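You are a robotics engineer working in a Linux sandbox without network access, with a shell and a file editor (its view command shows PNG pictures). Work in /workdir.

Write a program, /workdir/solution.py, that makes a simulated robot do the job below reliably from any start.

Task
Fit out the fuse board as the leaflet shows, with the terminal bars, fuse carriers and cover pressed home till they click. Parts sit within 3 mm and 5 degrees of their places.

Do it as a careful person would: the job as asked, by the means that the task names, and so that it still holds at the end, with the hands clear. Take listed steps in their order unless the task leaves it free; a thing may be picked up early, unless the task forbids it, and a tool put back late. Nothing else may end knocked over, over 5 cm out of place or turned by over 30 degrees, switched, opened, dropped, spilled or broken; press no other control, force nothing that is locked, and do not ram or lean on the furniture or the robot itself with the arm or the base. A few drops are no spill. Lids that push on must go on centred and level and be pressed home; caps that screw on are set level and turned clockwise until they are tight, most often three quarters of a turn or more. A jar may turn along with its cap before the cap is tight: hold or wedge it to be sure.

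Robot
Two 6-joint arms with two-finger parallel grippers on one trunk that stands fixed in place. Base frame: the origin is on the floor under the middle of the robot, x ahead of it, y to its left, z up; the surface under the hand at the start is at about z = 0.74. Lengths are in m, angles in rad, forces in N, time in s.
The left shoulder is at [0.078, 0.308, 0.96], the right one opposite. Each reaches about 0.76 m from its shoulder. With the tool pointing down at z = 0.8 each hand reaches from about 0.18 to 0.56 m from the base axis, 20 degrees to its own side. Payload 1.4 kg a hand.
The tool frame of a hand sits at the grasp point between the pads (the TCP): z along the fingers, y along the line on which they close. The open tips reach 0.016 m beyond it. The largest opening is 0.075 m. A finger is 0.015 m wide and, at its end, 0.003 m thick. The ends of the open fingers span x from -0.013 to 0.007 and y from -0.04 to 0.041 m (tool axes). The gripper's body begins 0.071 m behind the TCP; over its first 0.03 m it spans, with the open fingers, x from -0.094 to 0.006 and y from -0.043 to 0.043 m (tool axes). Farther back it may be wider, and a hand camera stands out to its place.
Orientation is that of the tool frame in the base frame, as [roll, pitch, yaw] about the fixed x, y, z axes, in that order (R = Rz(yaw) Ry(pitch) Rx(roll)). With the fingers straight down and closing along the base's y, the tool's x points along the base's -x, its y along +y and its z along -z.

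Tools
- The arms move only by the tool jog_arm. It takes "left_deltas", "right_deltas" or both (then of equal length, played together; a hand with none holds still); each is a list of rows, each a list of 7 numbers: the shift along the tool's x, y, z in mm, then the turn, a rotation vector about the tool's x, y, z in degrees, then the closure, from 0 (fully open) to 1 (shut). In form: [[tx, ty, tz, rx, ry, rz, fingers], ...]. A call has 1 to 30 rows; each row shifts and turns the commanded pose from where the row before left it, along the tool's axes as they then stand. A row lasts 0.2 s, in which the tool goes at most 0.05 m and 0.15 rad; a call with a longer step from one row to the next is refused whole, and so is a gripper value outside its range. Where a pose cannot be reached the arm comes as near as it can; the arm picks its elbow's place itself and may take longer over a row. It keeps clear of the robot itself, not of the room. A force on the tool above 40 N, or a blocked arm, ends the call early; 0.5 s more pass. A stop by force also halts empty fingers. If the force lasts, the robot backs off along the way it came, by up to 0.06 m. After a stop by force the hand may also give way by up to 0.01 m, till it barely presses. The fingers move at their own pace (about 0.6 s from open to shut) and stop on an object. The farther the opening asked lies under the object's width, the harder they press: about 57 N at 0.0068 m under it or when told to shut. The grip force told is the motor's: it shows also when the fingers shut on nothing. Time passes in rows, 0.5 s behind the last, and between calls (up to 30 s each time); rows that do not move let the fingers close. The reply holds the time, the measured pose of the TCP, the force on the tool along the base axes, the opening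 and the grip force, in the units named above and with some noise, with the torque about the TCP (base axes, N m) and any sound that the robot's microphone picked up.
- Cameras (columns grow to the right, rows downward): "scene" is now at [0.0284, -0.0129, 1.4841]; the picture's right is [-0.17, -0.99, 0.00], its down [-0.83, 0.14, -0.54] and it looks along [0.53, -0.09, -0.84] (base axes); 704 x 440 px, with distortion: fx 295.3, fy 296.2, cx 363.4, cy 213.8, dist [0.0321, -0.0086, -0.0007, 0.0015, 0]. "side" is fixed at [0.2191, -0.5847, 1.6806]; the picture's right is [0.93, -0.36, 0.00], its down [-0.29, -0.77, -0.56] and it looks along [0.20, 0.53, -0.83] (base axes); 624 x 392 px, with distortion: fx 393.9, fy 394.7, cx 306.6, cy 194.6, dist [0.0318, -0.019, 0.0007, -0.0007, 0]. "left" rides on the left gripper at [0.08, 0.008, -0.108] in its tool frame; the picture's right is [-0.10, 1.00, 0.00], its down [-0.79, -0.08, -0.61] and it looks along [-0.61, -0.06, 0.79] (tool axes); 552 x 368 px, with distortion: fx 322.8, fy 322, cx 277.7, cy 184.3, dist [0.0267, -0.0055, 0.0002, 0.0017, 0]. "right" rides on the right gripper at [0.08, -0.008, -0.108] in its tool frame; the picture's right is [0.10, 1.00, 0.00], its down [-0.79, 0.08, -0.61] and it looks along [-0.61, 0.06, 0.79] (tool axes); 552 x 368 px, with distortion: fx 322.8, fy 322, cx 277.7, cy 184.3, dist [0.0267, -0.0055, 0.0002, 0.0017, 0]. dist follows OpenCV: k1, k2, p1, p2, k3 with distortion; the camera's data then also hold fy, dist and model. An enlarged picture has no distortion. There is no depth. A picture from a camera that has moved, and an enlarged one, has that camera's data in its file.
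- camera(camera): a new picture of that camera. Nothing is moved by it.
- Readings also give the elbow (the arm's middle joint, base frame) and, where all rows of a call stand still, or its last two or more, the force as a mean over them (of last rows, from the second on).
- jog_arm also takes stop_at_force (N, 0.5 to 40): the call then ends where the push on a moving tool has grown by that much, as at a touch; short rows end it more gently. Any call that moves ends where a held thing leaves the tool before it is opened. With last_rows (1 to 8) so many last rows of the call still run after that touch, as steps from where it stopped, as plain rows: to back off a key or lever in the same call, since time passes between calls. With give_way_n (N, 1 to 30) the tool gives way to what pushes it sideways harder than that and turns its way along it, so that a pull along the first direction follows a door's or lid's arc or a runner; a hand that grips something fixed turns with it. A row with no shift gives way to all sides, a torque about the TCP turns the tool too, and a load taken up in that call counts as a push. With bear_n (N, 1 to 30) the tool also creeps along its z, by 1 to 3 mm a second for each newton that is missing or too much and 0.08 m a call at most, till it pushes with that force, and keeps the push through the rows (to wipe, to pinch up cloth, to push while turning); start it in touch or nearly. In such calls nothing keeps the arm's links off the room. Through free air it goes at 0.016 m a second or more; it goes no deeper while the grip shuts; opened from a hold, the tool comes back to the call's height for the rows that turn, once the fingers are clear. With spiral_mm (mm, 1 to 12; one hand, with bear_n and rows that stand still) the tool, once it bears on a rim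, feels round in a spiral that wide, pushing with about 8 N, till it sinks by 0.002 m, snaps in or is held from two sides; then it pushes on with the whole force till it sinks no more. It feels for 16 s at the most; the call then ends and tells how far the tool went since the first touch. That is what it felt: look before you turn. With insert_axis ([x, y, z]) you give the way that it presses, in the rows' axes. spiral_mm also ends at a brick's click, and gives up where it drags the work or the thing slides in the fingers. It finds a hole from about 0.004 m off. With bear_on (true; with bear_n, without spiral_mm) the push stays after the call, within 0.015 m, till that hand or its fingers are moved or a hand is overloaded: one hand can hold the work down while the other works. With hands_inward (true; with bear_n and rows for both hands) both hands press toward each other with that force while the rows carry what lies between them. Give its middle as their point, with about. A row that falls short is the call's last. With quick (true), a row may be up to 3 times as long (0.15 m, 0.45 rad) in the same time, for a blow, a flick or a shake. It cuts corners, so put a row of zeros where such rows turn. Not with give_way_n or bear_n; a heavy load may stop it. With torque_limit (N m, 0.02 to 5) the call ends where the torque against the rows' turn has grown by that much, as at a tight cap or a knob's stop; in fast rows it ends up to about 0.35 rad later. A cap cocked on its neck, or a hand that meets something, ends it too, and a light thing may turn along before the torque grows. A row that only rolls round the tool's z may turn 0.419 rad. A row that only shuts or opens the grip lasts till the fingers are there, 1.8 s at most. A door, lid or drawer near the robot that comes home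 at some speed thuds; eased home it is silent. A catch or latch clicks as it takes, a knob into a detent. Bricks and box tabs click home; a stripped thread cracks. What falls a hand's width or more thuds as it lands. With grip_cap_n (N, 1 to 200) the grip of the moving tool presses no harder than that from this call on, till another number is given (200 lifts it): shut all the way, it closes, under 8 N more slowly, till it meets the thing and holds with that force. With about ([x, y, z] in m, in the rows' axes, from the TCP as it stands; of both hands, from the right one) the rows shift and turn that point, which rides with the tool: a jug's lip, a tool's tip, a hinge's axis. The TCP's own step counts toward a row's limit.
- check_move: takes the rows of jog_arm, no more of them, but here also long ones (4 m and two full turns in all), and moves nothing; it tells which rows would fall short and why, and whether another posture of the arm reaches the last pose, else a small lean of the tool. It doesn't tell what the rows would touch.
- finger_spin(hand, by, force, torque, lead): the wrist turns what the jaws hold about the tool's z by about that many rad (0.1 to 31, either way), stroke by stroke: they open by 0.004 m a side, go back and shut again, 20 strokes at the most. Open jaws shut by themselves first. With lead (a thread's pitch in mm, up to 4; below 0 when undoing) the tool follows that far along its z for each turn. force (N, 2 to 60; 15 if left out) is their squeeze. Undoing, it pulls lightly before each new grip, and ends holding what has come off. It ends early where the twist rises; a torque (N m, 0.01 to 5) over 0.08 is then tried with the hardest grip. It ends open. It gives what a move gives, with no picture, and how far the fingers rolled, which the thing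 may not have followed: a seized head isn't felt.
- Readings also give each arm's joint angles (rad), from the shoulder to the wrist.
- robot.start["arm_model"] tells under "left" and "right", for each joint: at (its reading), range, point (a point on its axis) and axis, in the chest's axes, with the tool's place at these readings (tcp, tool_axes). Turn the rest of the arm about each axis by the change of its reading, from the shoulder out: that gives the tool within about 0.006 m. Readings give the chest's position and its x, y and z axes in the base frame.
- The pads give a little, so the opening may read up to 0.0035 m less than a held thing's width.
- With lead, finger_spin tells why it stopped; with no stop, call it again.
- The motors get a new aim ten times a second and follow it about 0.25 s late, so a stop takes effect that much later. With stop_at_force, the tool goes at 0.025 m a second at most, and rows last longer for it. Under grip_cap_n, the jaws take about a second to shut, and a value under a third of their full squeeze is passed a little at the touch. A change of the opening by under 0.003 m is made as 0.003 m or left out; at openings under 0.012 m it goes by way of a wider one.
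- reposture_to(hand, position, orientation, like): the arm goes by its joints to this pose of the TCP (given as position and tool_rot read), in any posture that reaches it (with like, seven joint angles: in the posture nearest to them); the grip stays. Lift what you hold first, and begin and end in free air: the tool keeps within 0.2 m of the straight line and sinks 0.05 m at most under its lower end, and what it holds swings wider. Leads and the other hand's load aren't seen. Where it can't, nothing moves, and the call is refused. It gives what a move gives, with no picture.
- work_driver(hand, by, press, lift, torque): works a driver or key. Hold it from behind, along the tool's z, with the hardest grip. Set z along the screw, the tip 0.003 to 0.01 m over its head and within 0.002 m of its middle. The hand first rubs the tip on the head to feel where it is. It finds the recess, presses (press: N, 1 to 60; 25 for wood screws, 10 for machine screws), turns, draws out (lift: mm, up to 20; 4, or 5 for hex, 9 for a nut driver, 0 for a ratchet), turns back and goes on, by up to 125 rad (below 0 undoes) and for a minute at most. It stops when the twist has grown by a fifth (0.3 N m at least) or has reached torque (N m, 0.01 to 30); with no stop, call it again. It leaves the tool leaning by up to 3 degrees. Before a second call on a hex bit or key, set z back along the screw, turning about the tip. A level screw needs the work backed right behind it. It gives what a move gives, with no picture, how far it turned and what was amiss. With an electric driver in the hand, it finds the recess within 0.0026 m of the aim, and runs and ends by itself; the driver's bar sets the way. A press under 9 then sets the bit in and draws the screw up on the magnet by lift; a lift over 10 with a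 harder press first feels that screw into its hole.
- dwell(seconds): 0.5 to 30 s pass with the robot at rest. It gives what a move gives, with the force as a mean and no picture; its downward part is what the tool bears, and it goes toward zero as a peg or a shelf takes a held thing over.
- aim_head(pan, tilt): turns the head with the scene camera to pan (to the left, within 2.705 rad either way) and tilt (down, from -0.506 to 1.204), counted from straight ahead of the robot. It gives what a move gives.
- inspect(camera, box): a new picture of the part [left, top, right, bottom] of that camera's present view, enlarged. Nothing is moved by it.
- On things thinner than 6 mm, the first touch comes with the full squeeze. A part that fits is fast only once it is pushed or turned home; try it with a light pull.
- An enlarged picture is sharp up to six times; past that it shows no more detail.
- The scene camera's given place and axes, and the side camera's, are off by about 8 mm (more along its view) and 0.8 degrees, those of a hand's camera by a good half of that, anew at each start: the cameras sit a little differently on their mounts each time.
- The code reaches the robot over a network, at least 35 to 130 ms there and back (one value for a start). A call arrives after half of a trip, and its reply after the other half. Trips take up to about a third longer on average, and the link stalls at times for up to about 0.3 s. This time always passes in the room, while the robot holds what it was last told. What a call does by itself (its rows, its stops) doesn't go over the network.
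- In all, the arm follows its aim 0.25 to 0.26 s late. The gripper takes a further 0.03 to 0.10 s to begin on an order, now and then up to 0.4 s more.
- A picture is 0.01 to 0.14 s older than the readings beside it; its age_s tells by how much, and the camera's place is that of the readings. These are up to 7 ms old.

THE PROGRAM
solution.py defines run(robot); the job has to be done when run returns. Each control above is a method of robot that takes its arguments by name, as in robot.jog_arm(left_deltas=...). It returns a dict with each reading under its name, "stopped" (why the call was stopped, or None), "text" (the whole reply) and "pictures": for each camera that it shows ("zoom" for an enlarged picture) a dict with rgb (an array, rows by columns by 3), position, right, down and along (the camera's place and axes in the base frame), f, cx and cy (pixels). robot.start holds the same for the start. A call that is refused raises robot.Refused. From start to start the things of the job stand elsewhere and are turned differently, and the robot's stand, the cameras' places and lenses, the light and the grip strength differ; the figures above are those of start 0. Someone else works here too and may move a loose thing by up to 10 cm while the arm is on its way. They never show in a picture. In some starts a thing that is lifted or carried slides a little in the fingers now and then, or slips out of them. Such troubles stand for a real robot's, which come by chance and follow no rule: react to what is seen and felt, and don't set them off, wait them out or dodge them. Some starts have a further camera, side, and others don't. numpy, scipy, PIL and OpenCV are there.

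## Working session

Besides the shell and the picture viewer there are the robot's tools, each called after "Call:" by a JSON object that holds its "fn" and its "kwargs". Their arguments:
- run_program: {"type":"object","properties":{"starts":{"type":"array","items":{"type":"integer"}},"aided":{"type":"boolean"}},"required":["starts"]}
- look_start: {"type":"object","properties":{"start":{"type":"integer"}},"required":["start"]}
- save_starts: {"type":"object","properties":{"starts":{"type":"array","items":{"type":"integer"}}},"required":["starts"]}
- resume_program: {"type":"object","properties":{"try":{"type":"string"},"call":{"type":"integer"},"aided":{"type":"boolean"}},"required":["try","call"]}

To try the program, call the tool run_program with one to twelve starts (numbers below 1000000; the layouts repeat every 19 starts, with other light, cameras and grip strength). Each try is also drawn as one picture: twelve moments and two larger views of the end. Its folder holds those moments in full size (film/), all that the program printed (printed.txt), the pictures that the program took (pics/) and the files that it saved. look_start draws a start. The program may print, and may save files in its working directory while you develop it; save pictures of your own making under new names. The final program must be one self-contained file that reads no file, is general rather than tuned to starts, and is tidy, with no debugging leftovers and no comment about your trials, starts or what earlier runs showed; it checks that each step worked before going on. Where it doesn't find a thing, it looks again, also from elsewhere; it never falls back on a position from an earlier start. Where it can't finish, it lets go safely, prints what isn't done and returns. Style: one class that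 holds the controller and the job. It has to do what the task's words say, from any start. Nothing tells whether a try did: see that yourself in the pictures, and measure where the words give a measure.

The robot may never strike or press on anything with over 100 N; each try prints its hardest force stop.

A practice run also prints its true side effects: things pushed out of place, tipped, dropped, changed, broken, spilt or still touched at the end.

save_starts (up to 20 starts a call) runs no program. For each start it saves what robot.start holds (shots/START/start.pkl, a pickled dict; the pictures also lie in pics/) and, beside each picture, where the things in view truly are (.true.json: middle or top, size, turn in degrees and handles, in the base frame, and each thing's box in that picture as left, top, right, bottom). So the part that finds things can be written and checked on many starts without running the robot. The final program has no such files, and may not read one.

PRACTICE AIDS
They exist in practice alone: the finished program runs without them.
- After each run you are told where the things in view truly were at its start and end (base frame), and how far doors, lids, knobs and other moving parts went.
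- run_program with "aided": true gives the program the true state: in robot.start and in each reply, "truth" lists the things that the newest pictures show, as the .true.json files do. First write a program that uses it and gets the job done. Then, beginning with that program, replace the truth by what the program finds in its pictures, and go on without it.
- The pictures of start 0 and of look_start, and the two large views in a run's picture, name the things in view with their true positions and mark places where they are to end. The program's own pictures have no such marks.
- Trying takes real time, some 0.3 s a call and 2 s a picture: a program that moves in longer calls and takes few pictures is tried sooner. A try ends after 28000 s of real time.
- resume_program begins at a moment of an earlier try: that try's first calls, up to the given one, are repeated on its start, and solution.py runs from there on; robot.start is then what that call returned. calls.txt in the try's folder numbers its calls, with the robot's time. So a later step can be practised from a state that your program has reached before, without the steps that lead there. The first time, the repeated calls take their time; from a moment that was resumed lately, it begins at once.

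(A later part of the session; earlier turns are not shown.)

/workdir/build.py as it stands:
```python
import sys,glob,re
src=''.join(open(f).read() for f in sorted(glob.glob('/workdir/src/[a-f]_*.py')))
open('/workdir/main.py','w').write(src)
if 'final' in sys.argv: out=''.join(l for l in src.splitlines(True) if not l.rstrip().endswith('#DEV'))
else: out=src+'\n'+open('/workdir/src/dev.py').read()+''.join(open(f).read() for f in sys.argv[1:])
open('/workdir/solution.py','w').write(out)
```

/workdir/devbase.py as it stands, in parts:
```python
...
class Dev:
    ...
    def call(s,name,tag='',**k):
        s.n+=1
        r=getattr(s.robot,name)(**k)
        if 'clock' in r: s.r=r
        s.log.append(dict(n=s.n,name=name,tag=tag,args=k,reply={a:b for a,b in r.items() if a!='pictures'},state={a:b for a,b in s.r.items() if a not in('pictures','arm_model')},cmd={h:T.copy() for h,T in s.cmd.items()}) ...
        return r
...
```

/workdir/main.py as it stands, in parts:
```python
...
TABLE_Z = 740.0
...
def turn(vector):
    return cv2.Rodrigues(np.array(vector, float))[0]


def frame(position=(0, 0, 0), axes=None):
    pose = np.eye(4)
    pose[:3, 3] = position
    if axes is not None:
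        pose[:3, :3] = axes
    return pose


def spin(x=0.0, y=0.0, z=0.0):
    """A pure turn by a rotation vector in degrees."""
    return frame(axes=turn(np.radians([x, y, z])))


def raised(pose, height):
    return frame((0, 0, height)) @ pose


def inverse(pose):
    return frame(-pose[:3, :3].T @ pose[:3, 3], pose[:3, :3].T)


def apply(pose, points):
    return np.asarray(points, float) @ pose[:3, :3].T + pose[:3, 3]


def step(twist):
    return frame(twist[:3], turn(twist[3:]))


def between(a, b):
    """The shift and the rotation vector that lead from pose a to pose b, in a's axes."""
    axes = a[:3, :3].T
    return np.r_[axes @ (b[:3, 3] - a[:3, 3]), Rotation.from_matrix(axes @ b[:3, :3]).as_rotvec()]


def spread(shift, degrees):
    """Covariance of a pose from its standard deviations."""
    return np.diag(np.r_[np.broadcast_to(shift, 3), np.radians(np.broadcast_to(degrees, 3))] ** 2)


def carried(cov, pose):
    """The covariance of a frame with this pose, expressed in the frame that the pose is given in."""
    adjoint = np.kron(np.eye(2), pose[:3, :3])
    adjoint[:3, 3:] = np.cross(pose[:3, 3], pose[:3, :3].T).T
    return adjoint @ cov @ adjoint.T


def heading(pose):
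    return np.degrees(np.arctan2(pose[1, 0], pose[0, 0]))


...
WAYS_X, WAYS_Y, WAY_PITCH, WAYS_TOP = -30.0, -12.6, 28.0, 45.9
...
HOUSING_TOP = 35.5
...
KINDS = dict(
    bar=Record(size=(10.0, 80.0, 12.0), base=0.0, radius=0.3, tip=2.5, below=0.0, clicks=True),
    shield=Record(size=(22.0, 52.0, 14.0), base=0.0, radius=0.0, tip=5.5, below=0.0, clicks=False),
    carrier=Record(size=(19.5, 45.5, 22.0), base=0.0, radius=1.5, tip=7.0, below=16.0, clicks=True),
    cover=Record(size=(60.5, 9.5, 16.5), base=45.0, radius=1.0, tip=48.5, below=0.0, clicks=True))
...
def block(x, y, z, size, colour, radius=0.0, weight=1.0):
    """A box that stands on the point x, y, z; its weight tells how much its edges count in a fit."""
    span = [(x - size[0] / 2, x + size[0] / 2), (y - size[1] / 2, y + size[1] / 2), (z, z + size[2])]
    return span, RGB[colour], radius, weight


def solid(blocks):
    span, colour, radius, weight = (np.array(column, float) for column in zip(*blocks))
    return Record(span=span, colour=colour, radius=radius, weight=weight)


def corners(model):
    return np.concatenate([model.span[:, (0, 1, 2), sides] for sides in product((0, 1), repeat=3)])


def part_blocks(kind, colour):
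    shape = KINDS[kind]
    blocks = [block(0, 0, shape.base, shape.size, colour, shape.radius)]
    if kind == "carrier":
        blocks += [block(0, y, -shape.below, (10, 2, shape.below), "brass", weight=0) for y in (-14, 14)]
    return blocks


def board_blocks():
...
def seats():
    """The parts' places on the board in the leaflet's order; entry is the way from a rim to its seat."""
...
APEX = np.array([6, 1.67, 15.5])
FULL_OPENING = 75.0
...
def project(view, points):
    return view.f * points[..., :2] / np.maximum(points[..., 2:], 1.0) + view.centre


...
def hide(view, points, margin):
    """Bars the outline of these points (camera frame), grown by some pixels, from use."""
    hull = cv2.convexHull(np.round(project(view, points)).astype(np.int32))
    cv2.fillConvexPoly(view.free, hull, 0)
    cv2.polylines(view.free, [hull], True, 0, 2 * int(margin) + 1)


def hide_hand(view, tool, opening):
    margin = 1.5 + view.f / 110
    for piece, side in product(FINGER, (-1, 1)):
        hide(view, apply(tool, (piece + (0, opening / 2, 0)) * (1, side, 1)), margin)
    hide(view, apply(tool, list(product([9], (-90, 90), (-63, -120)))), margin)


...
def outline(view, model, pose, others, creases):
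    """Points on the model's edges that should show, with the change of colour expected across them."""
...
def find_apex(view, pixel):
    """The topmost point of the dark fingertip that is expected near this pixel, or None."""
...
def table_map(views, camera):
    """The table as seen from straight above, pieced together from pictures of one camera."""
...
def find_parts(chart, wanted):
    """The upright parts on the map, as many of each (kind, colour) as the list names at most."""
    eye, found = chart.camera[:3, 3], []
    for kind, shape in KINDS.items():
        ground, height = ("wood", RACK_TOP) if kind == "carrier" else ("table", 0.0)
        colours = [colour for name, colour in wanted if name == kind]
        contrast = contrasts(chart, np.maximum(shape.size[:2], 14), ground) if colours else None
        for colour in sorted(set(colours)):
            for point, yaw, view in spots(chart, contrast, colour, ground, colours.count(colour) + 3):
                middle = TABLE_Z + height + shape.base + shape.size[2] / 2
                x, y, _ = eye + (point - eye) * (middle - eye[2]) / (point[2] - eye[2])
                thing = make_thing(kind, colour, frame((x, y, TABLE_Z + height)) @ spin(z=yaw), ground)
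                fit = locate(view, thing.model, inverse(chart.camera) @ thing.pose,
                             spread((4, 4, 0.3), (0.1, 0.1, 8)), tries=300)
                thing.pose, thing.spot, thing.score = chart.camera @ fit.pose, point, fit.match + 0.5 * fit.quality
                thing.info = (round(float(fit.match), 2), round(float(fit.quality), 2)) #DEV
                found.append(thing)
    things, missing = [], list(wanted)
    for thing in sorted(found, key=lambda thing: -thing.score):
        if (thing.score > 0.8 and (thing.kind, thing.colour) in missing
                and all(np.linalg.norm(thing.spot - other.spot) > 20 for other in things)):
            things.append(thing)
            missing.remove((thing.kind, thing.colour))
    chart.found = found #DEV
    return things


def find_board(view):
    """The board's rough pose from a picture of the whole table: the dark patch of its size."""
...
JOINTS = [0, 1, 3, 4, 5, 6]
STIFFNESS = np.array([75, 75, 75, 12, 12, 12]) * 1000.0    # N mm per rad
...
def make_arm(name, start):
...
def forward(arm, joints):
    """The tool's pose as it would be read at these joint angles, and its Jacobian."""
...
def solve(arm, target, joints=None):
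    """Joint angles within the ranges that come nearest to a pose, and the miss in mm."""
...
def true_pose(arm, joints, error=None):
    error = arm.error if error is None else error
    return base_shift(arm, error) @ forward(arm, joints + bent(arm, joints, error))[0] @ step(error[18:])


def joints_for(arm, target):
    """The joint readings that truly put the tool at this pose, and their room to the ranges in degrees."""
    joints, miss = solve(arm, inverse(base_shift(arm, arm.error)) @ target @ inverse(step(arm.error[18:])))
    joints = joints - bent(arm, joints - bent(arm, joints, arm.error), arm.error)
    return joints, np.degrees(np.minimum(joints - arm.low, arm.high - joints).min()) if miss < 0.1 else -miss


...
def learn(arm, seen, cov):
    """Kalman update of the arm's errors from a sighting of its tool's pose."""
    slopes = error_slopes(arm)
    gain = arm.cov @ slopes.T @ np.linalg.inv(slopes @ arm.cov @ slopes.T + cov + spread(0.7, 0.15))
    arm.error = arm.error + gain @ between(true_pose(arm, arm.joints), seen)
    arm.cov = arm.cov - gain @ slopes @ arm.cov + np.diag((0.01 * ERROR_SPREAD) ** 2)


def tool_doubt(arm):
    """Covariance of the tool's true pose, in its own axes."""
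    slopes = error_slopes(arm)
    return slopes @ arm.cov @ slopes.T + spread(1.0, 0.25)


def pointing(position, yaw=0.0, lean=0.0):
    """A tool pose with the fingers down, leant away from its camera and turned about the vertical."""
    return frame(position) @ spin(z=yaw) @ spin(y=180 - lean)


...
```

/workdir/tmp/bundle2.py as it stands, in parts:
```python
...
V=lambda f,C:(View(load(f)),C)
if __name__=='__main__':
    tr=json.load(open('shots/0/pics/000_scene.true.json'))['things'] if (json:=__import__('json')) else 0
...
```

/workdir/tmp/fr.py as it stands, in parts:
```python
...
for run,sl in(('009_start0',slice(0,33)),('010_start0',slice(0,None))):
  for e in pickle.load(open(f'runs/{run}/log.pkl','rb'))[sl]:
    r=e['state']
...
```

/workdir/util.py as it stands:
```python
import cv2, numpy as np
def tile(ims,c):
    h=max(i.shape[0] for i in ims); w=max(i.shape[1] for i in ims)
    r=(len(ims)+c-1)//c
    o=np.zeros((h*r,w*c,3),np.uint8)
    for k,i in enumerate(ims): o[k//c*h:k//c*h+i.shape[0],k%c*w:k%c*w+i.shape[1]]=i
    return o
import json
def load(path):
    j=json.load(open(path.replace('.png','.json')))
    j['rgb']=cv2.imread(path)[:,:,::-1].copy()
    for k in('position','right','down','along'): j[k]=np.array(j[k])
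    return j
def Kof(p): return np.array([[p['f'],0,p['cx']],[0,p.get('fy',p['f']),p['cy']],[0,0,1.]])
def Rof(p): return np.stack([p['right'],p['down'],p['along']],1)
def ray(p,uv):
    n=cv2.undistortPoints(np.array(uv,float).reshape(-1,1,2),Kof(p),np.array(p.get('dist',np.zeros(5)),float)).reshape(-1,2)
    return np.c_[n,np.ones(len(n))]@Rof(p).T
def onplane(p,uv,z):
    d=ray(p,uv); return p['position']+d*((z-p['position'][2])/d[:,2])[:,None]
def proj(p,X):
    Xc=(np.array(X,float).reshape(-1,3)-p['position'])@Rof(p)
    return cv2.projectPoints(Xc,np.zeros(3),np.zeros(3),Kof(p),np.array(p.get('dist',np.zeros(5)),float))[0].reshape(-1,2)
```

```bash
cd /workdir
python3 - <<'E'
p='src/d_find.py'; s=open(p).read()
s=s.replace('''                thing.info = (round(float(fit.match), 2), round(float(fit.quality), 2)) #DEV
                found.append(thing)
''','''                thing.info = (round(float(fit.match), 2), round(float(fit.quality), 2)) #DEV
                if fit.match > 0.45 and fit.quality > 0.3:
                    found.append(thing)
''')
s=s.replace('''        if (thing.score > 0.8 and (thing.kind, thing.colour) in missing
                and all(np.linalg.norm(thing.spot - other.spot) > 20 for other in things)):''','''        if (thing.kind, thing.colour) in missing and all(np.linalg.norm(thing.spot - t.spot) > 20 for t in things):''')
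open(p,'w').write(s)
p='src/e_arm.py'; s=open(p).read()
s+='''def grasp(kind, lean, flip=0.0, roll=0.0, skew=0.0):
    """The tool's pose in a part's frame. With roll or skew the closing fingers have to turn the part."""
    shape = KINDS[kind]
    pose = spin(z=flip) @ spin(y=roll) @ spin(z=skew) @ pointing((0, 0, 0), 90, lean)
    tips = apply(pose, list(product((-6, 6), (-shape.size[0] / 2, shape.size[0] / 2), [APEX[2]])))
    pinch = apply(pose, (np.clip(lean / 10, -2, 2), 0, 12))
    return frame((-pinch[0], -pinch[1], shape.tip - tips[:, 2].min())) @ pose


def hand_points(opening):
    """Points on the fingers, the gripper's body and the camera, in the tool frame."""
    points = [(x, side * (opening / 2 + y), APEX[2] - up)
              for up in np.r_[0:30:4, 30:80:10] for x in np.linspace(-6 - up, 6, 4 + int(up / 8))
              for y in (0, 3 + 0.18 * up + 0.2 * max(up - 28, 0)) for side in (-1, 1)]
    body = product(np.linspace(-94, 6, 7), np.linspace(-43, 43, 6), (-71, -101))
    camera = product((60, 80, 100), (-26, -9, 9, 26), (-128, -108, -88))
    return np.array([*points, *body, *camera])


def surface_points(model):
    return np.concatenate([list(product(*(np.linspace(*side, int(np.ptp(side) / 10) + 2) for side in span)))
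                           for span in model.span])


def clearance(points, obstacles):
    """The least distance of points from the boxes of (model, pose) pairs; below zero inside one."""
    least = np.inf
    for model, pose in obstacles:
        local = apply(inverse(pose), points)[:, None]
        outside = np.maximum(model.span[:, :, 0] - local, local - model.span[:, :, 1])
        least = min(least, (np.linalg.norm(np.maximum(outside, 0), axis=2) + np.minimum(outside.max(2), 0)).min())
    return least


'''
open(p,'w').write(s)
E
cat > src/f_job.py <<'E'
# ---------------------------------------------------------------- the controller and the job

LEANS = (-30, -25, -20, -10, 0, 10, 15, 20, 25, 30, 35, 40, 44, 48, 52)
MOST_LEAD = np.radians([1.5, 3, 3, 3, 2, 2])    # how far a command may run ahead against friction


class FuseBoardJob:
    """Steps that fail raise RuntimeError; the hand then lets go, looks again and tries anew."""

    def __init__(self, robot):
        self.robot = robot
        self.sizes = {name: picture["rgb"].shape[1::-1] for name, picture in robot.start["pictures"].items()}
        self.arms = [make_arm(name, robot.start) for name in ("left", "right")]
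        self.take_readings(robot.start)
        for arm in self.arms:
            arm.aim = arm.read
        self.seats = seats()
        self.loose = []
        self.board = self.head = None

    # ------------------------------------------------------------ moving

    def take_readings(self, reply):
        for arm in self.arms:
            axes = Rotation.from_euler("xyz", reply[f"{arm.name}_tool_rot"]).as_matrix()
            arm.read = frame(np.array(reply[f"{arm.name}_position"]) * 1000, axes)
            arm.joints = solve(arm, arm.read, np.array(reply[f"{arm.name}_joint angles"])[JOINTS])[0]
            arm.opening = reply[f"{arm.name}_opening"] * 1000
            arm.force = np.array(reply[f"{arm.name}_ft_force"])

    def send(self, arm, path=(), pace=30.0, still=0):
        """Leads the arm's command through these joint angles; tells whether a click was heard."""
        rows = []
        for joints in path:
            pose = forward(arm, joints)[0]
            shift, twist = between(arm.aim, pose).reshape(2, 3)
            count = int(max(np.linalg.norm(shift) / pace, np.linalg.norm(twist) / 0.12)) + 1
            rows += [[*turn(-twist * n / count) @ shift / count, *np.degrees(twist / count), arm.closure]
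                     for n in range(count)]
            arm.aim = pose
        rows = np.array(rows + [[0] * 6 + [arm.closure]] * still, float).tolist()
        clicked = False
        for first in range(0, len(rows), 30):
            reply = self.robot.jog_arm(**{f"{arm.name}_deltas": rows[first:first + 30]})
            self.take_readings(reply)
            clicked |= "click" in reply["text"]
            if reply["stopped"] or "out of reach" in reply["text"]:
                arm.aim = arm.read
                raise RuntimeError(f"the {arm.name} arm was stopped: {reply['stopped'] or 'out of reach'}")
        return clicked

    def set_fingers(self, arm, opening):
        arm.closure = float(np.clip(1 - opening / FULL_OPENING, 0, 1))
        self.send(arm, still=3)

    def reach(self, arm, target):
        joints, room = joints_for(arm, target)
        if room < 2:
            raise RuntimeError(f"the {arm.name} arm cannot reach {target[:3, 3].round()}")
        return joints

    def sweep(self, arm, *stations, pace=35.0):
        """A free move by the joints, through these joint angles."""
        path = [solve(arm, arm.aim, arm.joints)[0]]
        for joints in stations:
            path += list(np.linspace(path[-1], joints, int(np.abs(joints - path[-1]).max() / 0.11) + 2)[1:])
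        self.send(arm, path[1:], pace)

    def nudge(self, arm, joints, gain=1.0):
        """Shifts the command by what the joints lack, which works off their friction."""
        lead = solve(arm, arm.aim, arm.joints)[0] + gain * (joints - arm.joints) - joints
        aim = np.clip(joints + np.clip(lead, -MOST_LEAD, MOST_LEAD), arm.low + 0.01, arm.high - 0.01)
        return self.send(arm, [aim], pace=12)

    def settle(self, arm, target, within=0.8, rounds=7):
        """Brings the tool to a nearby pose; gives how far it stays off, along the base axes."""
        joints = self.reach(arm, target)
        for count in range(rounds):
            miss = between(true_pose(arm, arm.joints), target)
            if np.linalg.norm(miss * (1, 1, 1, 80, 80, 80)) < within:
                break
            self.nudge(arm, joints, 0.7 if count else 1.0)
        return true_pose(arm, arm.joints)[:3, 3] - target[:3, 3]

    def slide(self, arm, target, start, end, stride=4.0):
        """Goes straight up or down between two heights over a pose, in short corrected steps."""
        clicked = False
        for height in np.linspace(start, end, int(abs(end - start) / stride) + 2)[1:]:
            clicked |= self.nudge(arm, self.reach(arm, raised(target, height)))
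        return clicked

    def rise(self, arm, height):
        self.sweep(arm, self.reach(arm, raised(true_pose(arm, arm.joints), height)), pace=15)

    def obstacles(self, without=None):
        things = [(thing.model, thing.pose) for thing in self.loose if thing is not without]
        return [(self.board_model(), self.board), *things]

    def travel(self, arm, target):
        """Goes to a pose over everything in between, and not along the leaflet at the back."""
        points = hand_points(FULL_OPENING * (1 - arm.closure) if arm.held is None else arm.opening)
        if arm.held is not None:
            points = np.r_[points, apply(arm.held.pose, surface_points(arm.held.model))]
        start, obstacles = true_pose(arm, arm.joints), self.obstacles()
        drawn = [frame((min(0, 600 - pose[0, 3]), 0, 0)) @ pose for pose in (start, target)]
        way = [start, *drawn, target] if np.linalg.norm((start - target)[:2, 3]) > 60 else [start, target]
        level = min(max(start[2, 3], target[2, 3]), min(start[2, 3], target[2, 3]) + 60)
        for lift in (0, 12, 25, 40, 60, 85, 115):
            stations = [joints_for(arm, raised(pose, max(0, level + lift - pose[2, 3])))[0] for pose in way]
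            swept = np.concatenate([apply(true_pose(arm, joints), points[points[:, 2] > -130])
                                    for a, b in zip(stations, stations[1:])
                                    for joints in np.linspace(a, b, int(np.abs(a - b).max() / 0.04) + 1)])
            low = swept[swept[:, 2] < TABLE_Z + 125]
            if not len(low) or (low[:, 2].min() > TABLE_Z + 25 and clearance(low, obstacles) > 12):
                break
        pace = 35 if arm.held is None else 22
        if abs(level + lift - start[2, 3]) > 10 and level + lift > start[2, 3]:
            self.sweep(arm, stations[0], pace=pace)
        self.sweep(arm, *stations[1:], pace=pace)
        if level + lift > target[2, 3] + 2:
            self.sweep(arm, self.reach(arm, target), pace=15)

    def park(self, arm):
        """Takes the hand out of the head camera's view and out of the other hand's way."""
        target = pointing((170, arm.side * 540, 950), arm.side * 45)
        if self.board is None:
            self.sweep(arm, self.reach(arm, target))
        elif np.linalg.norm((true_pose(arm, arm.joints) - target)[:3, 3]) > 60:
            self.travel(arm, target)

    def press(self, arm, target, point, forces):
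        """Pushes a point straight down with growing force until it clicks, and eases off again."""
        joints = self.reach(arm, target)
        push = np.array([0, 0, -1.0])
        give = forward(arm, joints)[1].T @ np.r_[push, np.cross(point - target[:3, 3], push)] / STIFFNESS
        clicked = False
        for force in forces:
            clicked = self.send(arm, [joints + force * give], pace=10, still=1)
            note('press', force, arm.force, between(target, true_pose(arm, arm.joints)) * DEG, clicked) #DEV
            if clicked:
                break
        self.send(arm, [arm.joints + give], pace=20)
        return clicked

    # ------------------------------------------------------------ seeing

    def picture(self, camera, box=None):
        box = (0, 0, *self.sizes[camera]) if box is None else box
        return make_view(self.robot.inspect(camera=camera, box=[int(side) for side in box])["pictures"]["zoom"])

    def zoom_on(self, whole, camera, x, y):
        """An enlarged picture of the head camera that holds this stretch of the table."""
        pixels = project(whole, apply(inverse(camera), list(product(x, y, (TABLE_Z, TABLE_Z + 50)))))
        return self.picture("scene", [*np.maximum(pixels.min(0), 0), *np.minimum(pixels.max(0), self.sizes["scene"])])

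    def board_model(self):
        blocks = board_blocks()
        for seat in self.seats:
            if seat.filled and seat.kind != "cover":
                shape = KINDS[seat.kind]
                size = np.abs(seat.pose[:3, :3] @ shape.size)
                blocks.append(block(*seat.pose[:3, 3], size, seat.colour, shape.radius, 0.4))
        return solid(blocks)

    def find_the_board(self):
        """Finds the board, and from it the head camera's true pose."""
        for pan, tilt in ((0.0, 0.95), (0.15, 0.9), (-0.15, 1.0)):
            self.take_readings(self.robot.aim_head(pan=pan, tilt=tilt))
            self.whole = self.picture("scene")
            rough = find_board(self.whole)
            if rough is None:
                continue
            x, y = rough[:2, 3]
            view = self.zoom_on(self.whole, self.whole.told, (x - 110, x + 110), (y - 215, y + 215))
            fit = locate(view, self.board_model(), inverse(view.told) @ rough, spread(8, 1.5))
            if fit.quality > 0.5:
                pose = view.told @ fit.pose
                self.board = frame((*pose[:2, 3], TABLE_Z)) @ spin(z=heading(pose))
                self.head = self.board @ inverse(fit.pose)
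                return
        raise RuntimeError("the board is not to be seen")

    def survey(self):
        """Finds the parts that are not yet on the board."""
        for arm in self.arms:
            self.park(arm)
        views = [self.zoom_on(self.whole, self.head, (290, 790), (y - 240, y + 240)) for y in (-380, 0, 380)]
        wanted = [(seat.kind, seat.colour) for seat in self.seats if not seat.filled]
        self.loose = find_parts(table_map(views, self.head), wanted)
        note('survey', len(self.loose), 'of', len(wanted)) #DEV

    def calibrate_camera(self, arm):
        """Finds where the hand's camera truly sits from the fingertips in its picture."""
        self.set_fingers(arm, FULL_OPENING)
        for x, y, lean in ((300, 350, -10), (280, 280, -15), (330, 420, -5), (260, 380, -20)):
            self.sweep(arm, self.reach(arm, pointing((x, arm.side * y, 930), 0, lean)))
            view = self.picture(arm.name)
            told = inverse(view.told) @ arm.read
            tips = (APEX + (0, arm.opening / 2, 0)) * [(1, -1, 1), (1, 1, 1)]
            found = [find_apex(view, pixel) for pixel in project(view, apply(told, tips))]
            if all(pixel is not None for pixel in found):
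                def misfit(twist):
                    return np.r_[(project(view, apply(told @ step(twist), tips)) - found).ravel(),
                                 twist[:3] * 0.05, twist[3:] * 40]
                result = least_squares(misfit, np.zeros(6))
                note('eye', result.x * DEG, result.cost) #DEV
                if result.cost < 1.0:
                    arm.eye = told @ step(result.x)
                    return
        raise RuntimeError(f"the {arm.name} fingertips are not to be seen")

    def calibrate_arm(self, arm):
        """Looks at the board from several postures to learn the arm's errors."""
        self.park(self.arms[arm is self.arms[0]])
        self.set_fingers(arm, FULL_OPENING)
        good = 0
        for x, y, z, yaw, lean in ((80, -60, 160, 0, 15), (30, -30, 125, 0, 35), (110, -20, 120, 75, 0),
                                   (100, -70, 140, -25, 10), (60, -50, 170, 20, 25), (20, -80, 150, 0, 20)):
            place = apply(self.board, (-arm.side * x, y, z))
            self.sweep(arm, self.reach(arm, pointing(place, arm.side * yaw, lean)))
            good += self.sight_board(arm, self.look(arm), tries=1200 if good else 3000) is not None
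            if good == 3:
                return
        raise RuntimeError(f"the {arm.name} camera does not make out the board")

    def look(self, arm):
        view = self.picture(arm.name)
        hide_hand(view, arm.eye, arm.opening)
        return view

    def camera(self, arm):
        return true_pose(arm, arm.joints) @ inverse(arm.eye)

    def sight_board(self, arm, view, covered=(), tries=800):
        """The board's pose as this arm has to reckon with it here, or None. Covered points are left out."""
        view = Record(**{**vars(view), "free": view.free.copy()})
        if len(covered):
            hide(view, covered, 6)
        tool, prior = true_pose(arm, arm.joints), inverse(self.camera(arm)) @ self.board
        doubt = tool_doubt(arm)
        fit = locate(view, self.board_model(), prior, carried(doubt, inverse(self.board) @ tool), tries=tries)
        seen = self.board @ inverse(fit.pose) @ arm.eye
        cov, surprise = carried(fit.cov, inverse(seen) @ self.board), between(tool, seen)
        note('board', fit.match, fit.quality, surprise * DEG, np.sqrt(np.diag(cov)) * DEG) #DEV
        if fit.match < 0.5 or fit.quality < 0.45 or surprise @ np.linalg.solve(doubt + cov, surprise) > 50:
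            return None
        learn(arm, seen, cov)
        return self.camera(arm) @ fit.pose

    def sight_loose(self, arm, thing, pose, doubt):
        """A loose part's pose as this arm has to reckon with it here."""
        view, camera = self.look(arm), inverse(self.camera(arm))
        others = [(model, camera @ place) for model, place in self.obstacles(thing)
                  if np.linalg.norm((place - thing.pose)[:2, 3]) < 90 + 0.9 * model.span.max()]
        fit = locate(view, thing.model, camera @ pose, doubt, others, tries=600)
        note('loose', fit.match, fit.quality, between(camera @ pose, fit.pose) * DEG) #DEV
        if fit.match < 0.5 or fit.quality < 0.45:
            raise RuntimeError(f"the {thing.colour} {thing.kind} is not where it was")
        return inverse(camera) @ fit.pose

    def sight_held(self, arm, view, doubt):
        """Measures anew how the part lies in the hand."""
        held, camera = arm.held, inverse(self.camera(arm))
        others = [(self.board_model(), camera @ self.board)]
        fit = locate(view, held.model, arm.eye @ held.pose, doubt, others, tries=500)
        note('held', fit.match, fit.quality, between(arm.eye @ held.pose, fit.pose) * DEG) #DEV
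        if fit.quality < 0.4:
            return False
        held.pose = inverse(arm.eye) @ fit.pose
        return True

    def sight_seated(self, arm, seat):
        """How far a part's corners lie from their places at most: sideways, and each end upward."""
        view, model = self.look(arm), solid(part_blocks(seat.kind, seat.colour))
        body = corners(model)[::len(model.span)]
        board = self.sight_board(arm, view, apply(inverse(self.camera(arm)) @ self.board @ seat.pose, body))
        board = inverse(self.camera(arm)) @ (self.board if board is None else board)
        fit = locate(view, model, board @ seat.pose, spread((0.7, 0.7, 3), (4, 3, 1)),
                     [(self.board_model(), board)], tries=500)
        note('seated', fit.match, fit.quality, between(board @ seat.pose, fit.pose) * DEG) #DEV
        return None if fit.quality < 0.4 else inverse(board) @ fit.pose

    # ------------------------------------------------------------ planning

    def strain(self, arm, tool, opening, obstacles):
        """A cost for a tool pose, from the room that the joints and the hand have; infinite if they have none."""
        room = joints_for(arm, tool)[1]
        if room < 9:
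            return np.inf
        points = apply(tool, hand_points(opening))
        gap = min(clearance(points, obstacles), points[:, 2].min() - TABLE_Z + 4)
        return np.inf if gap < 0.5 else 1.5 * max(0, 22 - room) + 8 * max(0, 3 - gap)

    def plan(self, thing, goal, slants=((0, 0),), rolls=(0,)):
        """The best arm and grip for taking a thing to a pose, or None."""
        width, around, best = KINDS[thing.kind].size[0], self.obstacles(thing), None
        for arm, lean in product(self.arms, LEANS):
            picks, places = [], []
            for flip, roll in product((0, 180), rolls):
                turned = spin(z=flip) @ spin(y=roll)
                tool = raised(goal @ turned @ grasp(thing.kind, lean), 6)
                places.append((self.strain(arm, tool, width + 3, around) + 4 * abs(roll), turned))
            place = min(places, key=lambda option: option[0])
            if place[0] == np.inf:
                continue
            for flip, (roll, skew), slack in product((0, 180), slants, (16, 9)):
                grip = grasp(thing.kind, lean, flip, roll, skew)
                opening = min(width + slack + 0.7 * abs(skew), FULL_OPENING)
                cost = self.strain(arm, thing.pose @ grip, opening, around)
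                picks.append((cost - slack + 3 * abs(roll) + 1.5 * abs(skew), grip, opening, flip))
            pick = min(picks, key=lambda option: option[0])
            cost = pick[0] + place[0] + 0.5 * abs(lean - 10)
            if cost < (np.inf if best is None else best.cost):
                best = Record(cost=cost, arm=arm, grip=pick[1], opening=pick[2], lean=lean,
                              held=inverse(grasp(thing.kind, lean)), turned=place[1])
        return best

    # ------------------------------------------------------------ handling parts

    def pick(self, thing, plan):
        arm, shape = plan.arm, KINDS[thing.kind]
        self.park(self.arms[arm is self.arms[0]])
        over = shape.base + shape.size[2] - shape.tip + 6
        arm.closure = 1 - plan.opening / FULL_OPENING
        self.travel(arm, raised(thing.pose @ plan.grip, over + 18))
        doubt = carried(tool_doubt(arm), raised(plan.grip, over + 18)) + spread((3, 3, 1), (0.3, 0.3, 5))
        pose = self.sight_loose(arm, thing, thing.pose, doubt)
        self.settle(arm, raised(pose @ plan.grip, over), 1.5)
        pose = self.sight_loose(arm, thing, pose, spread(1.5, (0.4, 0.4, 2)))
        target = frame(pose[:3, 3]) @ spin(z=heading(pose)) @ plan.grip
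        self.slide(arm, target, over, 0, 6)
        miss = self.settle(arm, target)
        if miss[2] > 3:
            raise RuntimeError(f"the fingers do not get down beside the {thing.colour} {thing.kind}")
        self.set_fingers(arm, 0)
        note('gripped', miss, arm.opening) #DEV
        if not shape.size[0] - 5 < arm.opening < shape.size[0] + 2.5:
            raise RuntimeError(f"the fingers missed the {thing.colour} {thing.kind}")
        self.loose = [other for other in self.loose if other is not thing]
        arm.held = Record(thing=thing, pose=plan.held, model=solid(part_blocks(thing.kind, thing.colour)))
        here = true_pose(arm, arm.joints)
        self.slide(arm, here, 0, shape.below + 6, 8)
        self.rise(arm, 18)
        if not self.sight_held(arm, self.look(arm), spread((0.7, 2.5, 2.5), (4, 1, 1))):
            raise RuntimeError(f"the {thing.colour} {thing.kind} does not lie well in the hand")

    def let_go(self, arm, slack):
        """Opens the fingers a little and takes them straight up off the part."""
        shape = KINDS[arm.held.thing.kind]
        arm.held = None
        self.set_fingers(arm, shape.size[0] + slack)
        self.slide(arm, true_pose(arm, arm.joints), 0, shape.base + shape.size[2] - shape.tip + 6, 6)

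    def line_up(self, arm, place, height):
        """Holds the part over its place on the board; gives the tool's pose for the part at that place."""
        board = self.board
        for count in range(5):
            self.settle(arm, raised(board @ place @ inverse(arm.held.pose), height + (0 if count else 6)),
                        0.7 if count else 2.0)
            view = self.look(arm)
            seen = self.sight_held(arm, view, spread((0.4, 1.5, 1.5), (2.5, 0.5, 0.5)))
            sighting = self.sight_board(arm, view, apply(arm.eye @ arm.held.pose, corners(arm.held.model)))
            if sighting is None or not seen:
                continue
            board = sighting
            off = between(board @ place, true_pose(arm, arm.joints) @ arm.held.pose)
            note('off', off * DEG) #DEV
            if count and np.abs(off[:2]).max() < 0.6 + 0.2 * count and np.abs(off[3:]).max() < 0.03:
                return board
        raise RuntimeError("the part cannot be lined up with its place")

    def insert(self, seat, plan):
        arm, shape, place = plan.arm, KINDS[seat.kind], seat.pose @ plan.turned
        self.travel(arm, raised(self.board @ place @ inverse(arm.held.pose), seat.entry + 14))
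        board = self.line_up(arm, place, seat.entry + 3)
        target, middle = board @ place @ inverse(arm.held.pose), apply(board @ place, (0, 0, shape.size[2] / 2))
        end = 0 if shape.clicks else WAYS_TOP - HOUSING_TOP - shape.tip - 1
        clicked = self.slide(arm, target, seat.entry + 3, end, 3)
        miss = self.settle(arm, raised(target, end), rounds=3)
        note('down', miss, clicked, arm.force) #DEV
        if shape.clicks and not clicked:
            clicked = self.press(arm, target, middle, (8, 14, 20, 26, 31))
        self.let_go(arm, 4)
        self.sight_seated(arm, seat)
        seat.filled = True

    def fill(self, seat):
        things = [thing for thing in self.loose if (thing.kind, thing.colour) == (seat.kind, seat.colour)]
        plans = [(self.plan(thing, self.board @ seat.pose), thing) for thing in things]
        plan, thing = min((p for p in plans if p[0]), key=lambda p: p[0].cost + 0.05 * p[1].pose[0, 3])
        note('==', seat.name, plan.arm.name, plan.lean, plan.opening, plan.cost) #DEV
        self.pick(thing, plan)
        self.insert(seat, plan)

    def prepare(self):
        for arm in self.arms:
            self.calibrate_camera(arm)
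            self.park(arm)
        self.find_the_board()
        self.survey()
        for arm in self.arms:
            self.calibrate_arm(arm)

    def run(self):
        self.prepare()
        for seat in self.seats:
            self.fill(seat)


def run(robot):
    FuseBoardJob(robot).run()
E
cat > src/dev.py <<'E'
import pickle, time, traceback
DEG = np.array([1, 1, 1, 57.3, 57.3, 57.3])
LOG = Record(n=0, clock=0.0, fits=[], calls=[], lines=[], states={})
def note(*a):
    f = lambda x: ('[' + ' '.join(f'{v:.1f}' for v in x) + ']' if isinstance(x, np.ndarray) else f'{x:.2f}' if isinstance(x, (float, np.floating)) else str(x))
    LOG.lines.append(f'{LOG.n:4d} {LOG.clock:5.0f} ' + ' '.join(map(f, a)))
class Proxy:
    def __init__(s, robot): s._r = robot; s.start = robot.start; s.Refused = robot.Refused
    def __getattr__(s, name):
        def f(**k):
            LOG.n += 1
            r = getattr(s._r, name)(**k)
            if 'clock' in r:
                LOG.clock = r['clock']
                LOG.calls.append((LOG.n, name, k, {a: b for a, b in r.items() if a not in ('pictures', 'text')}))
                odd = [l for l in r['text'].split('\n') if not l.startswith(('left_', 'right_', 'clock', 'chest', 'head pan', 'left joints', 'right joints', 'stops so far', 'truth'))]
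                if odd: note('TEXT', ' / '.join(odd)[:300])
            elif 'pictures' in r: r['pictures']['zoom']['call'] = LOG.n
            return r
        return f
_make_view, _locate = make_view, locate
def make_view(p):
    v = _make_view(p); v.call = p.get('call'); return v
def locate(view, model, prior, cov, others=(), tries=1200):
    fit = _locate(view, model, prior, cov, others, tries)
    if tries != 300: LOG.fits.append(dict(call=view.call, free=cv2.imencode('.png', view.free)[1], model=model, prior=prior, cov=cov, others=others, tries=tries, fit=fit, line=len(LOG.lines)))
    return fit
def checkpoint(job):
    LOG.states[LOG.n] = pickle.dumps({k: v if k != 'whole' else Record(f=v.f, centre=v.centre, told=v.told) for k, v in vars(job).items() if k != 'robot'})
_fill = FuseBoardJob.fill
def fill(self, seat):
    self.send(self.arms[0], still=1); checkpoint(self); note('checkpoint'); return _fill(self, seat)
FuseBoardJob.fill = fill
def script(job): job.run()
RESUME = None
def run(robot):
    try:
        if RESUME:
            import base64, zlib
            job = FuseBoardJob.__new__(FuseBoardJob); vars(job).update(pickle.loads(zlib.decompress(base64.b64decode(RESUME[1])))); job.robot = Proxy(robot); LOG.n = RESUME[0]
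            job.prepare = lambda: None
        else: job = FuseBoardJob(Proxy(robot))
        script(job)
    except Exception:
        note(traceback.format_exc()); print(traceback.format_exc()[-600:])
    finally:
        open('notes.txt', 'w').write('\n'.join(LOG.lines) + '\n'); pickle.dump(LOG, open('log.pkl', 'wb'))
E
cat > tmp/s1.py <<'E'
def script(job):
    job.prepare()
    for k in (2,3,9): job.fill(job.seats[k])
    for k in (10,11,17): job.fill(job.seats[k])
E
cat > show.py <<'E'
"""python3 show.py RUN call[,call..] [cols] [crop x0,y0,x1,y1] [zoom] -> tmp/a.png with the fits drawn"""
import sys,pickle,glob
from main import *
from util import load,tile
def rundir(r): return sorted(glob.glob(f'/workdir/runs/{r}*'))[0]
def getview(run,f):
    p=load(f'{rundir(run)}/pics/{f["call"]:03d}_zoom.png'); v=make_view(p); v.raw=p['rgb']; v.free=cv2.imdecode(f['free'],0); return v
def getlog(run): return pickle.load(open(rundir(run)+'/log.pkl','rb'))
def draw(im,v,model,pose,others,zoom,col):
    o=outline(v,model,pose,others,True)
    for (u,w),c in zip(project(v,apply(pose,o.points)),o.crease):
        u,w=int(round((u+.5)*zoom-.5)),int(round((w+.5)*zoom-.5))
        if 0<=u<im.shape[1] and 0<=w<im.shape[0]: im[w,u]=(255,255,0) if c else col
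if __name__=='__main__':
    run=sys.argv[1]; L=getlog(run); ims=[]; zoom=float(sys.argv[5]) if len(sys.argv)>5 else 1
    for c in map(int,sys.argv[2].split(',')):
        im=cv2.resize(cv2.imread(f'{rundir(run)}/pics/{c:03d}_zoom.png'),None,fx=zoom,fy=zoom,interpolation=cv2.INTER_CUBIC)
        im=(255*(im/255.)**.8).astype(np.uint8)
        for f in L.fits:
            if f['call']==c: draw(im,getview(run,f),f['model'],f['fit'].pose,f['others'],zoom,(255,0,255) if len(f['model'].span)>10 else (0,255,0))
        if len(sys.argv)>4 and ',' in sys.argv[4]:
            x0,y0,x1,y1=[int(int(x)*zoom) for x in sys.argv[4].split(',')]; im=im[y0:y1,x0:x1].copy()
        cv2.putText(im,str(c),(3,14),0,.5,(255,255,255)); ims.append(im)
    cv2.imwrite('/workdir/tmp/a.png',tile(ims,int(sys.argv[3]) if len(sys.argv)>3 else 3))
E
python3 build.py tmp/s1.py
```

```text
(no output)
```

Call:
{"fn": "run_program", "kwargs": {"starts": [0]}}

```text
start 0: the program ran to its end; ended at 229 s after 193 calls; force stops 0; side effects: pw shield is still touched; picture: runs/012_start0/film.png
truly, at the start (base frame, m): green fuse shield middle [0.379, 0.273, 0.747], turned -100.0 degrees; red fuse shield middle [0.566, 0.333, 0.747], turned -104.0 degrees; white fuse shield middle [0.483, 0.4, 0.747], turned -65.0 degrees; blue fuse shield middle [0.379, 0.107, 0.747], turned -64.0 degrees; red fuse shield middle [0.527, 0.279, 0.747], turned -93.0 degrees; yellow fuse shield middle [0.382, 0.206, 0.747], turned -78.0 degrees; white fuse shield middle [0.483, 0.35, 0.747], turned -84.0 degrees; blue fuse shield middle [0.524, 0.22, 0.747], turned -96.0 degrees; green fuse carrier middle [0.429, -0.437, 0.767], turned -77.0 degrees; red fuse carrier middle [0.394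, -0.285, 0.767], turned -77.0 degrees; white fuse carrier middle [0.484, -0.318, 0.767], turned -77.0 degrees; blue fuse carrier middle [0.418, -0.387, 0.767], turned -77.0 degrees; red fuse carrier middle [0.507, -0.419, 0.767], turned -77.0 degrees; yellow fuse carrier middle [0.472, -0.267, 0.767], turned -77.0 degrees; white fuse carrier middle [0.406, -0.336, 0.767], turned -77.0 degrees; blue fuse carrier middle [0.496, -0.369, 0.767], turned -77.0 degrees
truly, at the end (base frame, m): green fuse shield middle [0.53, 0.128, 0.791], turned -90.0 degrees; red fuse shield middle [0.566, 0.333, 0.747], turned -104.0 degrees; white fuse shield middle [0.483, 0.4, 0.747], turned -65.0 degrees; blue fuse shield middle [0.528, -0.065, 0.796], turned -90.0 degrees; red fuse shield middle [0.528, 0.099, 0.788], turned -90.0 degrees; yellow fuse shield middle [0.382, 0.206, 0.747], turned -78.0 degrees; white fuse shield middle [0.483, 0.35, 0.747], turned -84.0 degrees; blue fuse shield middle [0.524, 0.22, 0.747], turned -96.0 degrees; green fuse carrier middle [0.429, -0.437, 0.767], turned -77.0 degrees; red fuse carrier middle [0.394, -0.285, 0.767], turned -77.0 degrees; white fuse carrier middle [0.484, -0.318, 0.767], turned -77.0 degrees; blue fuse carrier middle [0.418, -0.387, 0.767], turned -77.0 degrees; red fuse carrier middle [0.507, -0.419, 0.767], turned -77.0 degrees; yellow fuse carrier middle [0.472, -0.267, 0.767], turned -77.0 degrees; white fuse carrier middle [0.406, -0.336, 0.767], turned -77.0 degrees; blue fuse carrier middle [0.496, -0.369, 0.767], turned -77.0 degrees
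 "solution.py", line 1096, in fill
    self.send(self.arms[0], still=1); checkpoint(self); note('checkpoint'); return _fill(self, seat)
                                                                                   ~~~~~^^^^^^^^^^^^
  File "solution.py", line 1045, in fill
    self.insert(seat, plan)
    ~~~~~~~~~~~^^^^^^^^^^^^
  File "solution.py", line 1027, in insert
    board = self.line_up(arm, place, seat.entry + 3)
  File "solution.py", line 1022, in line_up
    raise RuntimeError("the part cannot be lined up with its place")
RuntimeError: the part cannot be lined up with its place
```

```bash
cd /workdir; cat runs/012_start0/notes.txt | head -120
```

```text
   3     2 eye [-2.8 2.3 6.4 -0.0 -0.0 0.0] 0.07
   7     8 eye [0.8 2.9 2.7 0.2 -0.0 -0.3] 0.05
  14    11 survey 19 of 19
  17    31 board 0.85 0.80 [8.0 -3.5 -8.5 1.6 -0.5 0.8] [0.2 0.4 0.3 0.1 0.1 0.0]
  19    34 board 0.82 0.71 [-0.9 0.3 0.2 -0.1 -0.1 0.2] [0.2 0.5 0.2 0.2 0.1 0.1]
  21    39 board 0.90 0.80 [1.6 -0.8 -1.0 -0.1 -0.5 -0.1] [0.5 0.3 0.2 0.2 0.2 0.1]
  27    56 board 0.90 0.83 [8.7 -5.1 -9.6 -0.2 -1.4 3.8] [0.2 0.3 0.4 0.1 0.1 0.0]
  29    59 board 0.81 0.67 [-0.7 -0.6 -0.2 -0.0 -0.1 0.1] [0.2 0.4 0.4 0.2 0.1 0.1]
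  31    64 board 0.84 0.87 [2.0 1.4 -1.2 0.0 -0.1 -0.2] [0.3 0.3 0.2 0.2 0.1 0.1]
  32    66 checkpoint
  32    66 == green shield of way 1 left 10 38.00 -0.80
  38    81 loose 0.81 0.82 [2.3 -0.2 -1.1 0.0 0.0 -0.8]
  41    83 loose 0.82 0.85 [0.5 -0.3 -0.0 -0.0 -0.1 0.5]
  52    92 gripped [-2.7 0.4 -1.4] 21.10
  55    94 held 0.82 1.00 [0.2 2.7 1.8 0.0 0.1 0.2]
  59   100 held 0.83 1.00 [-0.0 -0.3 0.2 -0.3 0.1 -0.1]
  59   100 board 0.91 0.78 [-0.2 0.7 -0.2 0.2 -0.0 -0.1] [0.1 0.1 0.3 0.1 0.1 0.0]
  59   100 off [-1.0 0.3 20.2 -0.3 -0.0 0.5]
  67   106 held 0.85 1.00 [-0.0 -0.1 0.2 -0.1 0.0 -0.0]
  67   106 board 0.90 0.78 [0.4 -0.7 0.5 -0.1 0.0 -0.1] [0.1 0.1 0.2 0.1 0.1 0.0]
  67   106 off [-0.3 -0.9 12.3 -0.3 0.4 0.1]
  75   112 held 0.84 0.95 [-0.0 -0.2 0.2 -0.1 0.1 -0.0]
  75   112 board 0.91 0.78 [0.4 -1.5 0.0 -0.1 -0.0 0.1] [0.1 0.1 0.2 0.1 0.1 0.0]
  75   112 off [0.3 -0.6 14.2 -0.1 -0.0 -0.2]
  82   118 down [2.1 -0.3 5.6] False [-6.5 1.5 7.8]
  87   122 board 0.91 0.77 [-0.2 -0.4 0.1 -0.1 -0.0 -0.0] [0.1 0.1 0.3 0.1 0.1 0.0]
  87   122 seated 0.87 0.61 [-0.4 0.1 1.5 -1.6 -0.8 0.1]
  88   123 checkpoint
  88   123 == red shield of way 2 left 10 38.00 -0.80
  92   129 loose 0.87 0.89 [1.3 -0.7 -1.6 -0.0 -0.0 0.0]
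  94   130 loose 0.90 1.00 [-0.5 -0.5 -0.3 -0.1 -0.0 0.0]
 105   139 gripped [-0.2 0.5 0.1] 21.10
 108   141 held 0.86 1.00 [0.2 -0.8 0.1 -0.2 0.2 0.2]
 114   148 held 0.89 1.00 [-0.0 -0.6 0.6 -0.3 -0.0 -0.1]
 114   148 board 0.90 0.71 [-0.7 1.4 -0.1 0.0 -0.1 -0.1] [0.1 0.1 0.2 0.1 0.1 0.0]
 114   148 off [-0.7 1.2 21.0 -0.0 0.2 0.2]
 122   154 held 0.89 1.00 [0.0 -0.0 0.1 -0.0 0.0 -0.1]
 122   154 board 0.89 0.73 [-0.3 0.9 0.2 -0.0 -0.0 -0.2] [0.0 0.1 0.2 0.1 0.1 0.0]
 122   154 off [-0.2 -0.5 11.6 -0.1 0.1 -0.0]
 129   160 down [0.3 -0.7 3.4] False [-1.9 1.9 3.5]
 134   164 board 0.89 0.76 [0.7 -1.1 0.2 -0.0 0.0 0.0] [0.0 0.1 0.2 0.1 0.1 0.0]
 134   164 seated 0.90 0.93 [0.2 0.5 5.5 0.1 0.0 0.1]
 135   166 checkpoint
 135   166 == blue shield of way 8 right 15 38.00 1.70
 141   185 loose 0.83 0.81 [1.5 -4.5 2.5 -0.5 -0.2 -0.2]
 144   187 loose 0.85 0.93 [1.0 0.4 -0.2 -0.2 -0.0 -0.1]
 154   196 gripped [0.3 0.7 0.0] 21.10
 157   197 held 0.85 1.00 [-0.0 -0.1 1.2 0.8 0.2 -0.1]
 162   204 held 0.89 0.95 [0.0 -0.8 0.7 -0.6 0.0 0.0]
 162   204 board 0.87 0.83 [0.6 0.4 0.6 0.3 0.2 -0.1] [0.0 0.1 0.1 0.0 0.1 0.0]
 162   204 off [0.3 -0.3 20.3 -0.7 -0.4 0.1]
 170   210 held 0.88 1.00 [0.0 -0.2 0.2 -0.3 0.1 -0.0]
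 170   210 board 0.85 0.83 [-0.0 0.7 0.1 -0.0 -0.0 -0.0] [0.0 0.1 0.1 0.0 0.1 0.0]
 170   210 off [-0.5 1.0 16.0 -0.3 0.3 -0.3]
 177   216 held 0.88 0.83 [-0.0 -0.0 0.4 0.8 0.1 -0.0]
 177   216 board 0.80 0.85 [-0.3 -1.6 0.7 0.1 0.1 0.2] [0.0 0.1 0.1 0.0 0.1 0.0]
 177   216 off [2.0 0.3 13.1 0.7 -0.2 -0.1]
 185   222 held 0.87 0.95 [-0.0 -0.3 1.4 2.2 -0.1 0.1]
 185   222 board 0.86 0.84 [-0.3 -0.7 0.0 0.1 -0.0 0.1] [0.0 0.1 0.1 0.0 0.1 0.0]
 185   222 off [0.3 -0.4 16.1 2.1 -0.1 0.2]
 193   229 held 0.88 0.86 [-0.0 -0.0 -0.5 -0.9 0.0 0.0]
 193   229 board 0.87 0.84 [0.2 1.2 -0.5 0.0 -0.0 -0.1] [0.0 0.1 0.1 0.0 0.1 0.0]
 193   229 off [-2.7 0.1 14.5 -0.8 0.1 0.2]
 193   229 Traceback (most recent call last):
  File "solution.py", line 1107, in run
    script(job)
    ~~~~~~^^^^^
  File "solution.py", line 1114, in script
    for k in (2,3,9): job.fill(job.seats[k])
                      ~~~~~~~~^^^^^^^^^^^^^^
  File "solution.py", line 1096, in fill
    self.send(self.arms[0], still=1); checkpoint(self); note('checkpoint'); return _fill(self, seat)
                                                                                   ~~~~~^^^^^^^^^^^^
  File "solution.py", line 1045, in fill
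    self.insert(seat, plan)
    ~~~~~~~~~~~^^^^^^^^^^^^
  File "solution.py", line 1027, in insert
    board = self.line_up(arm, place, seat.entry + 3)
  File "solution.py", line 1022, in line_up
    raise RuntimeError("the part cannot be lined up with its place")
RuntimeError: the part cannot be lined up with its place
```

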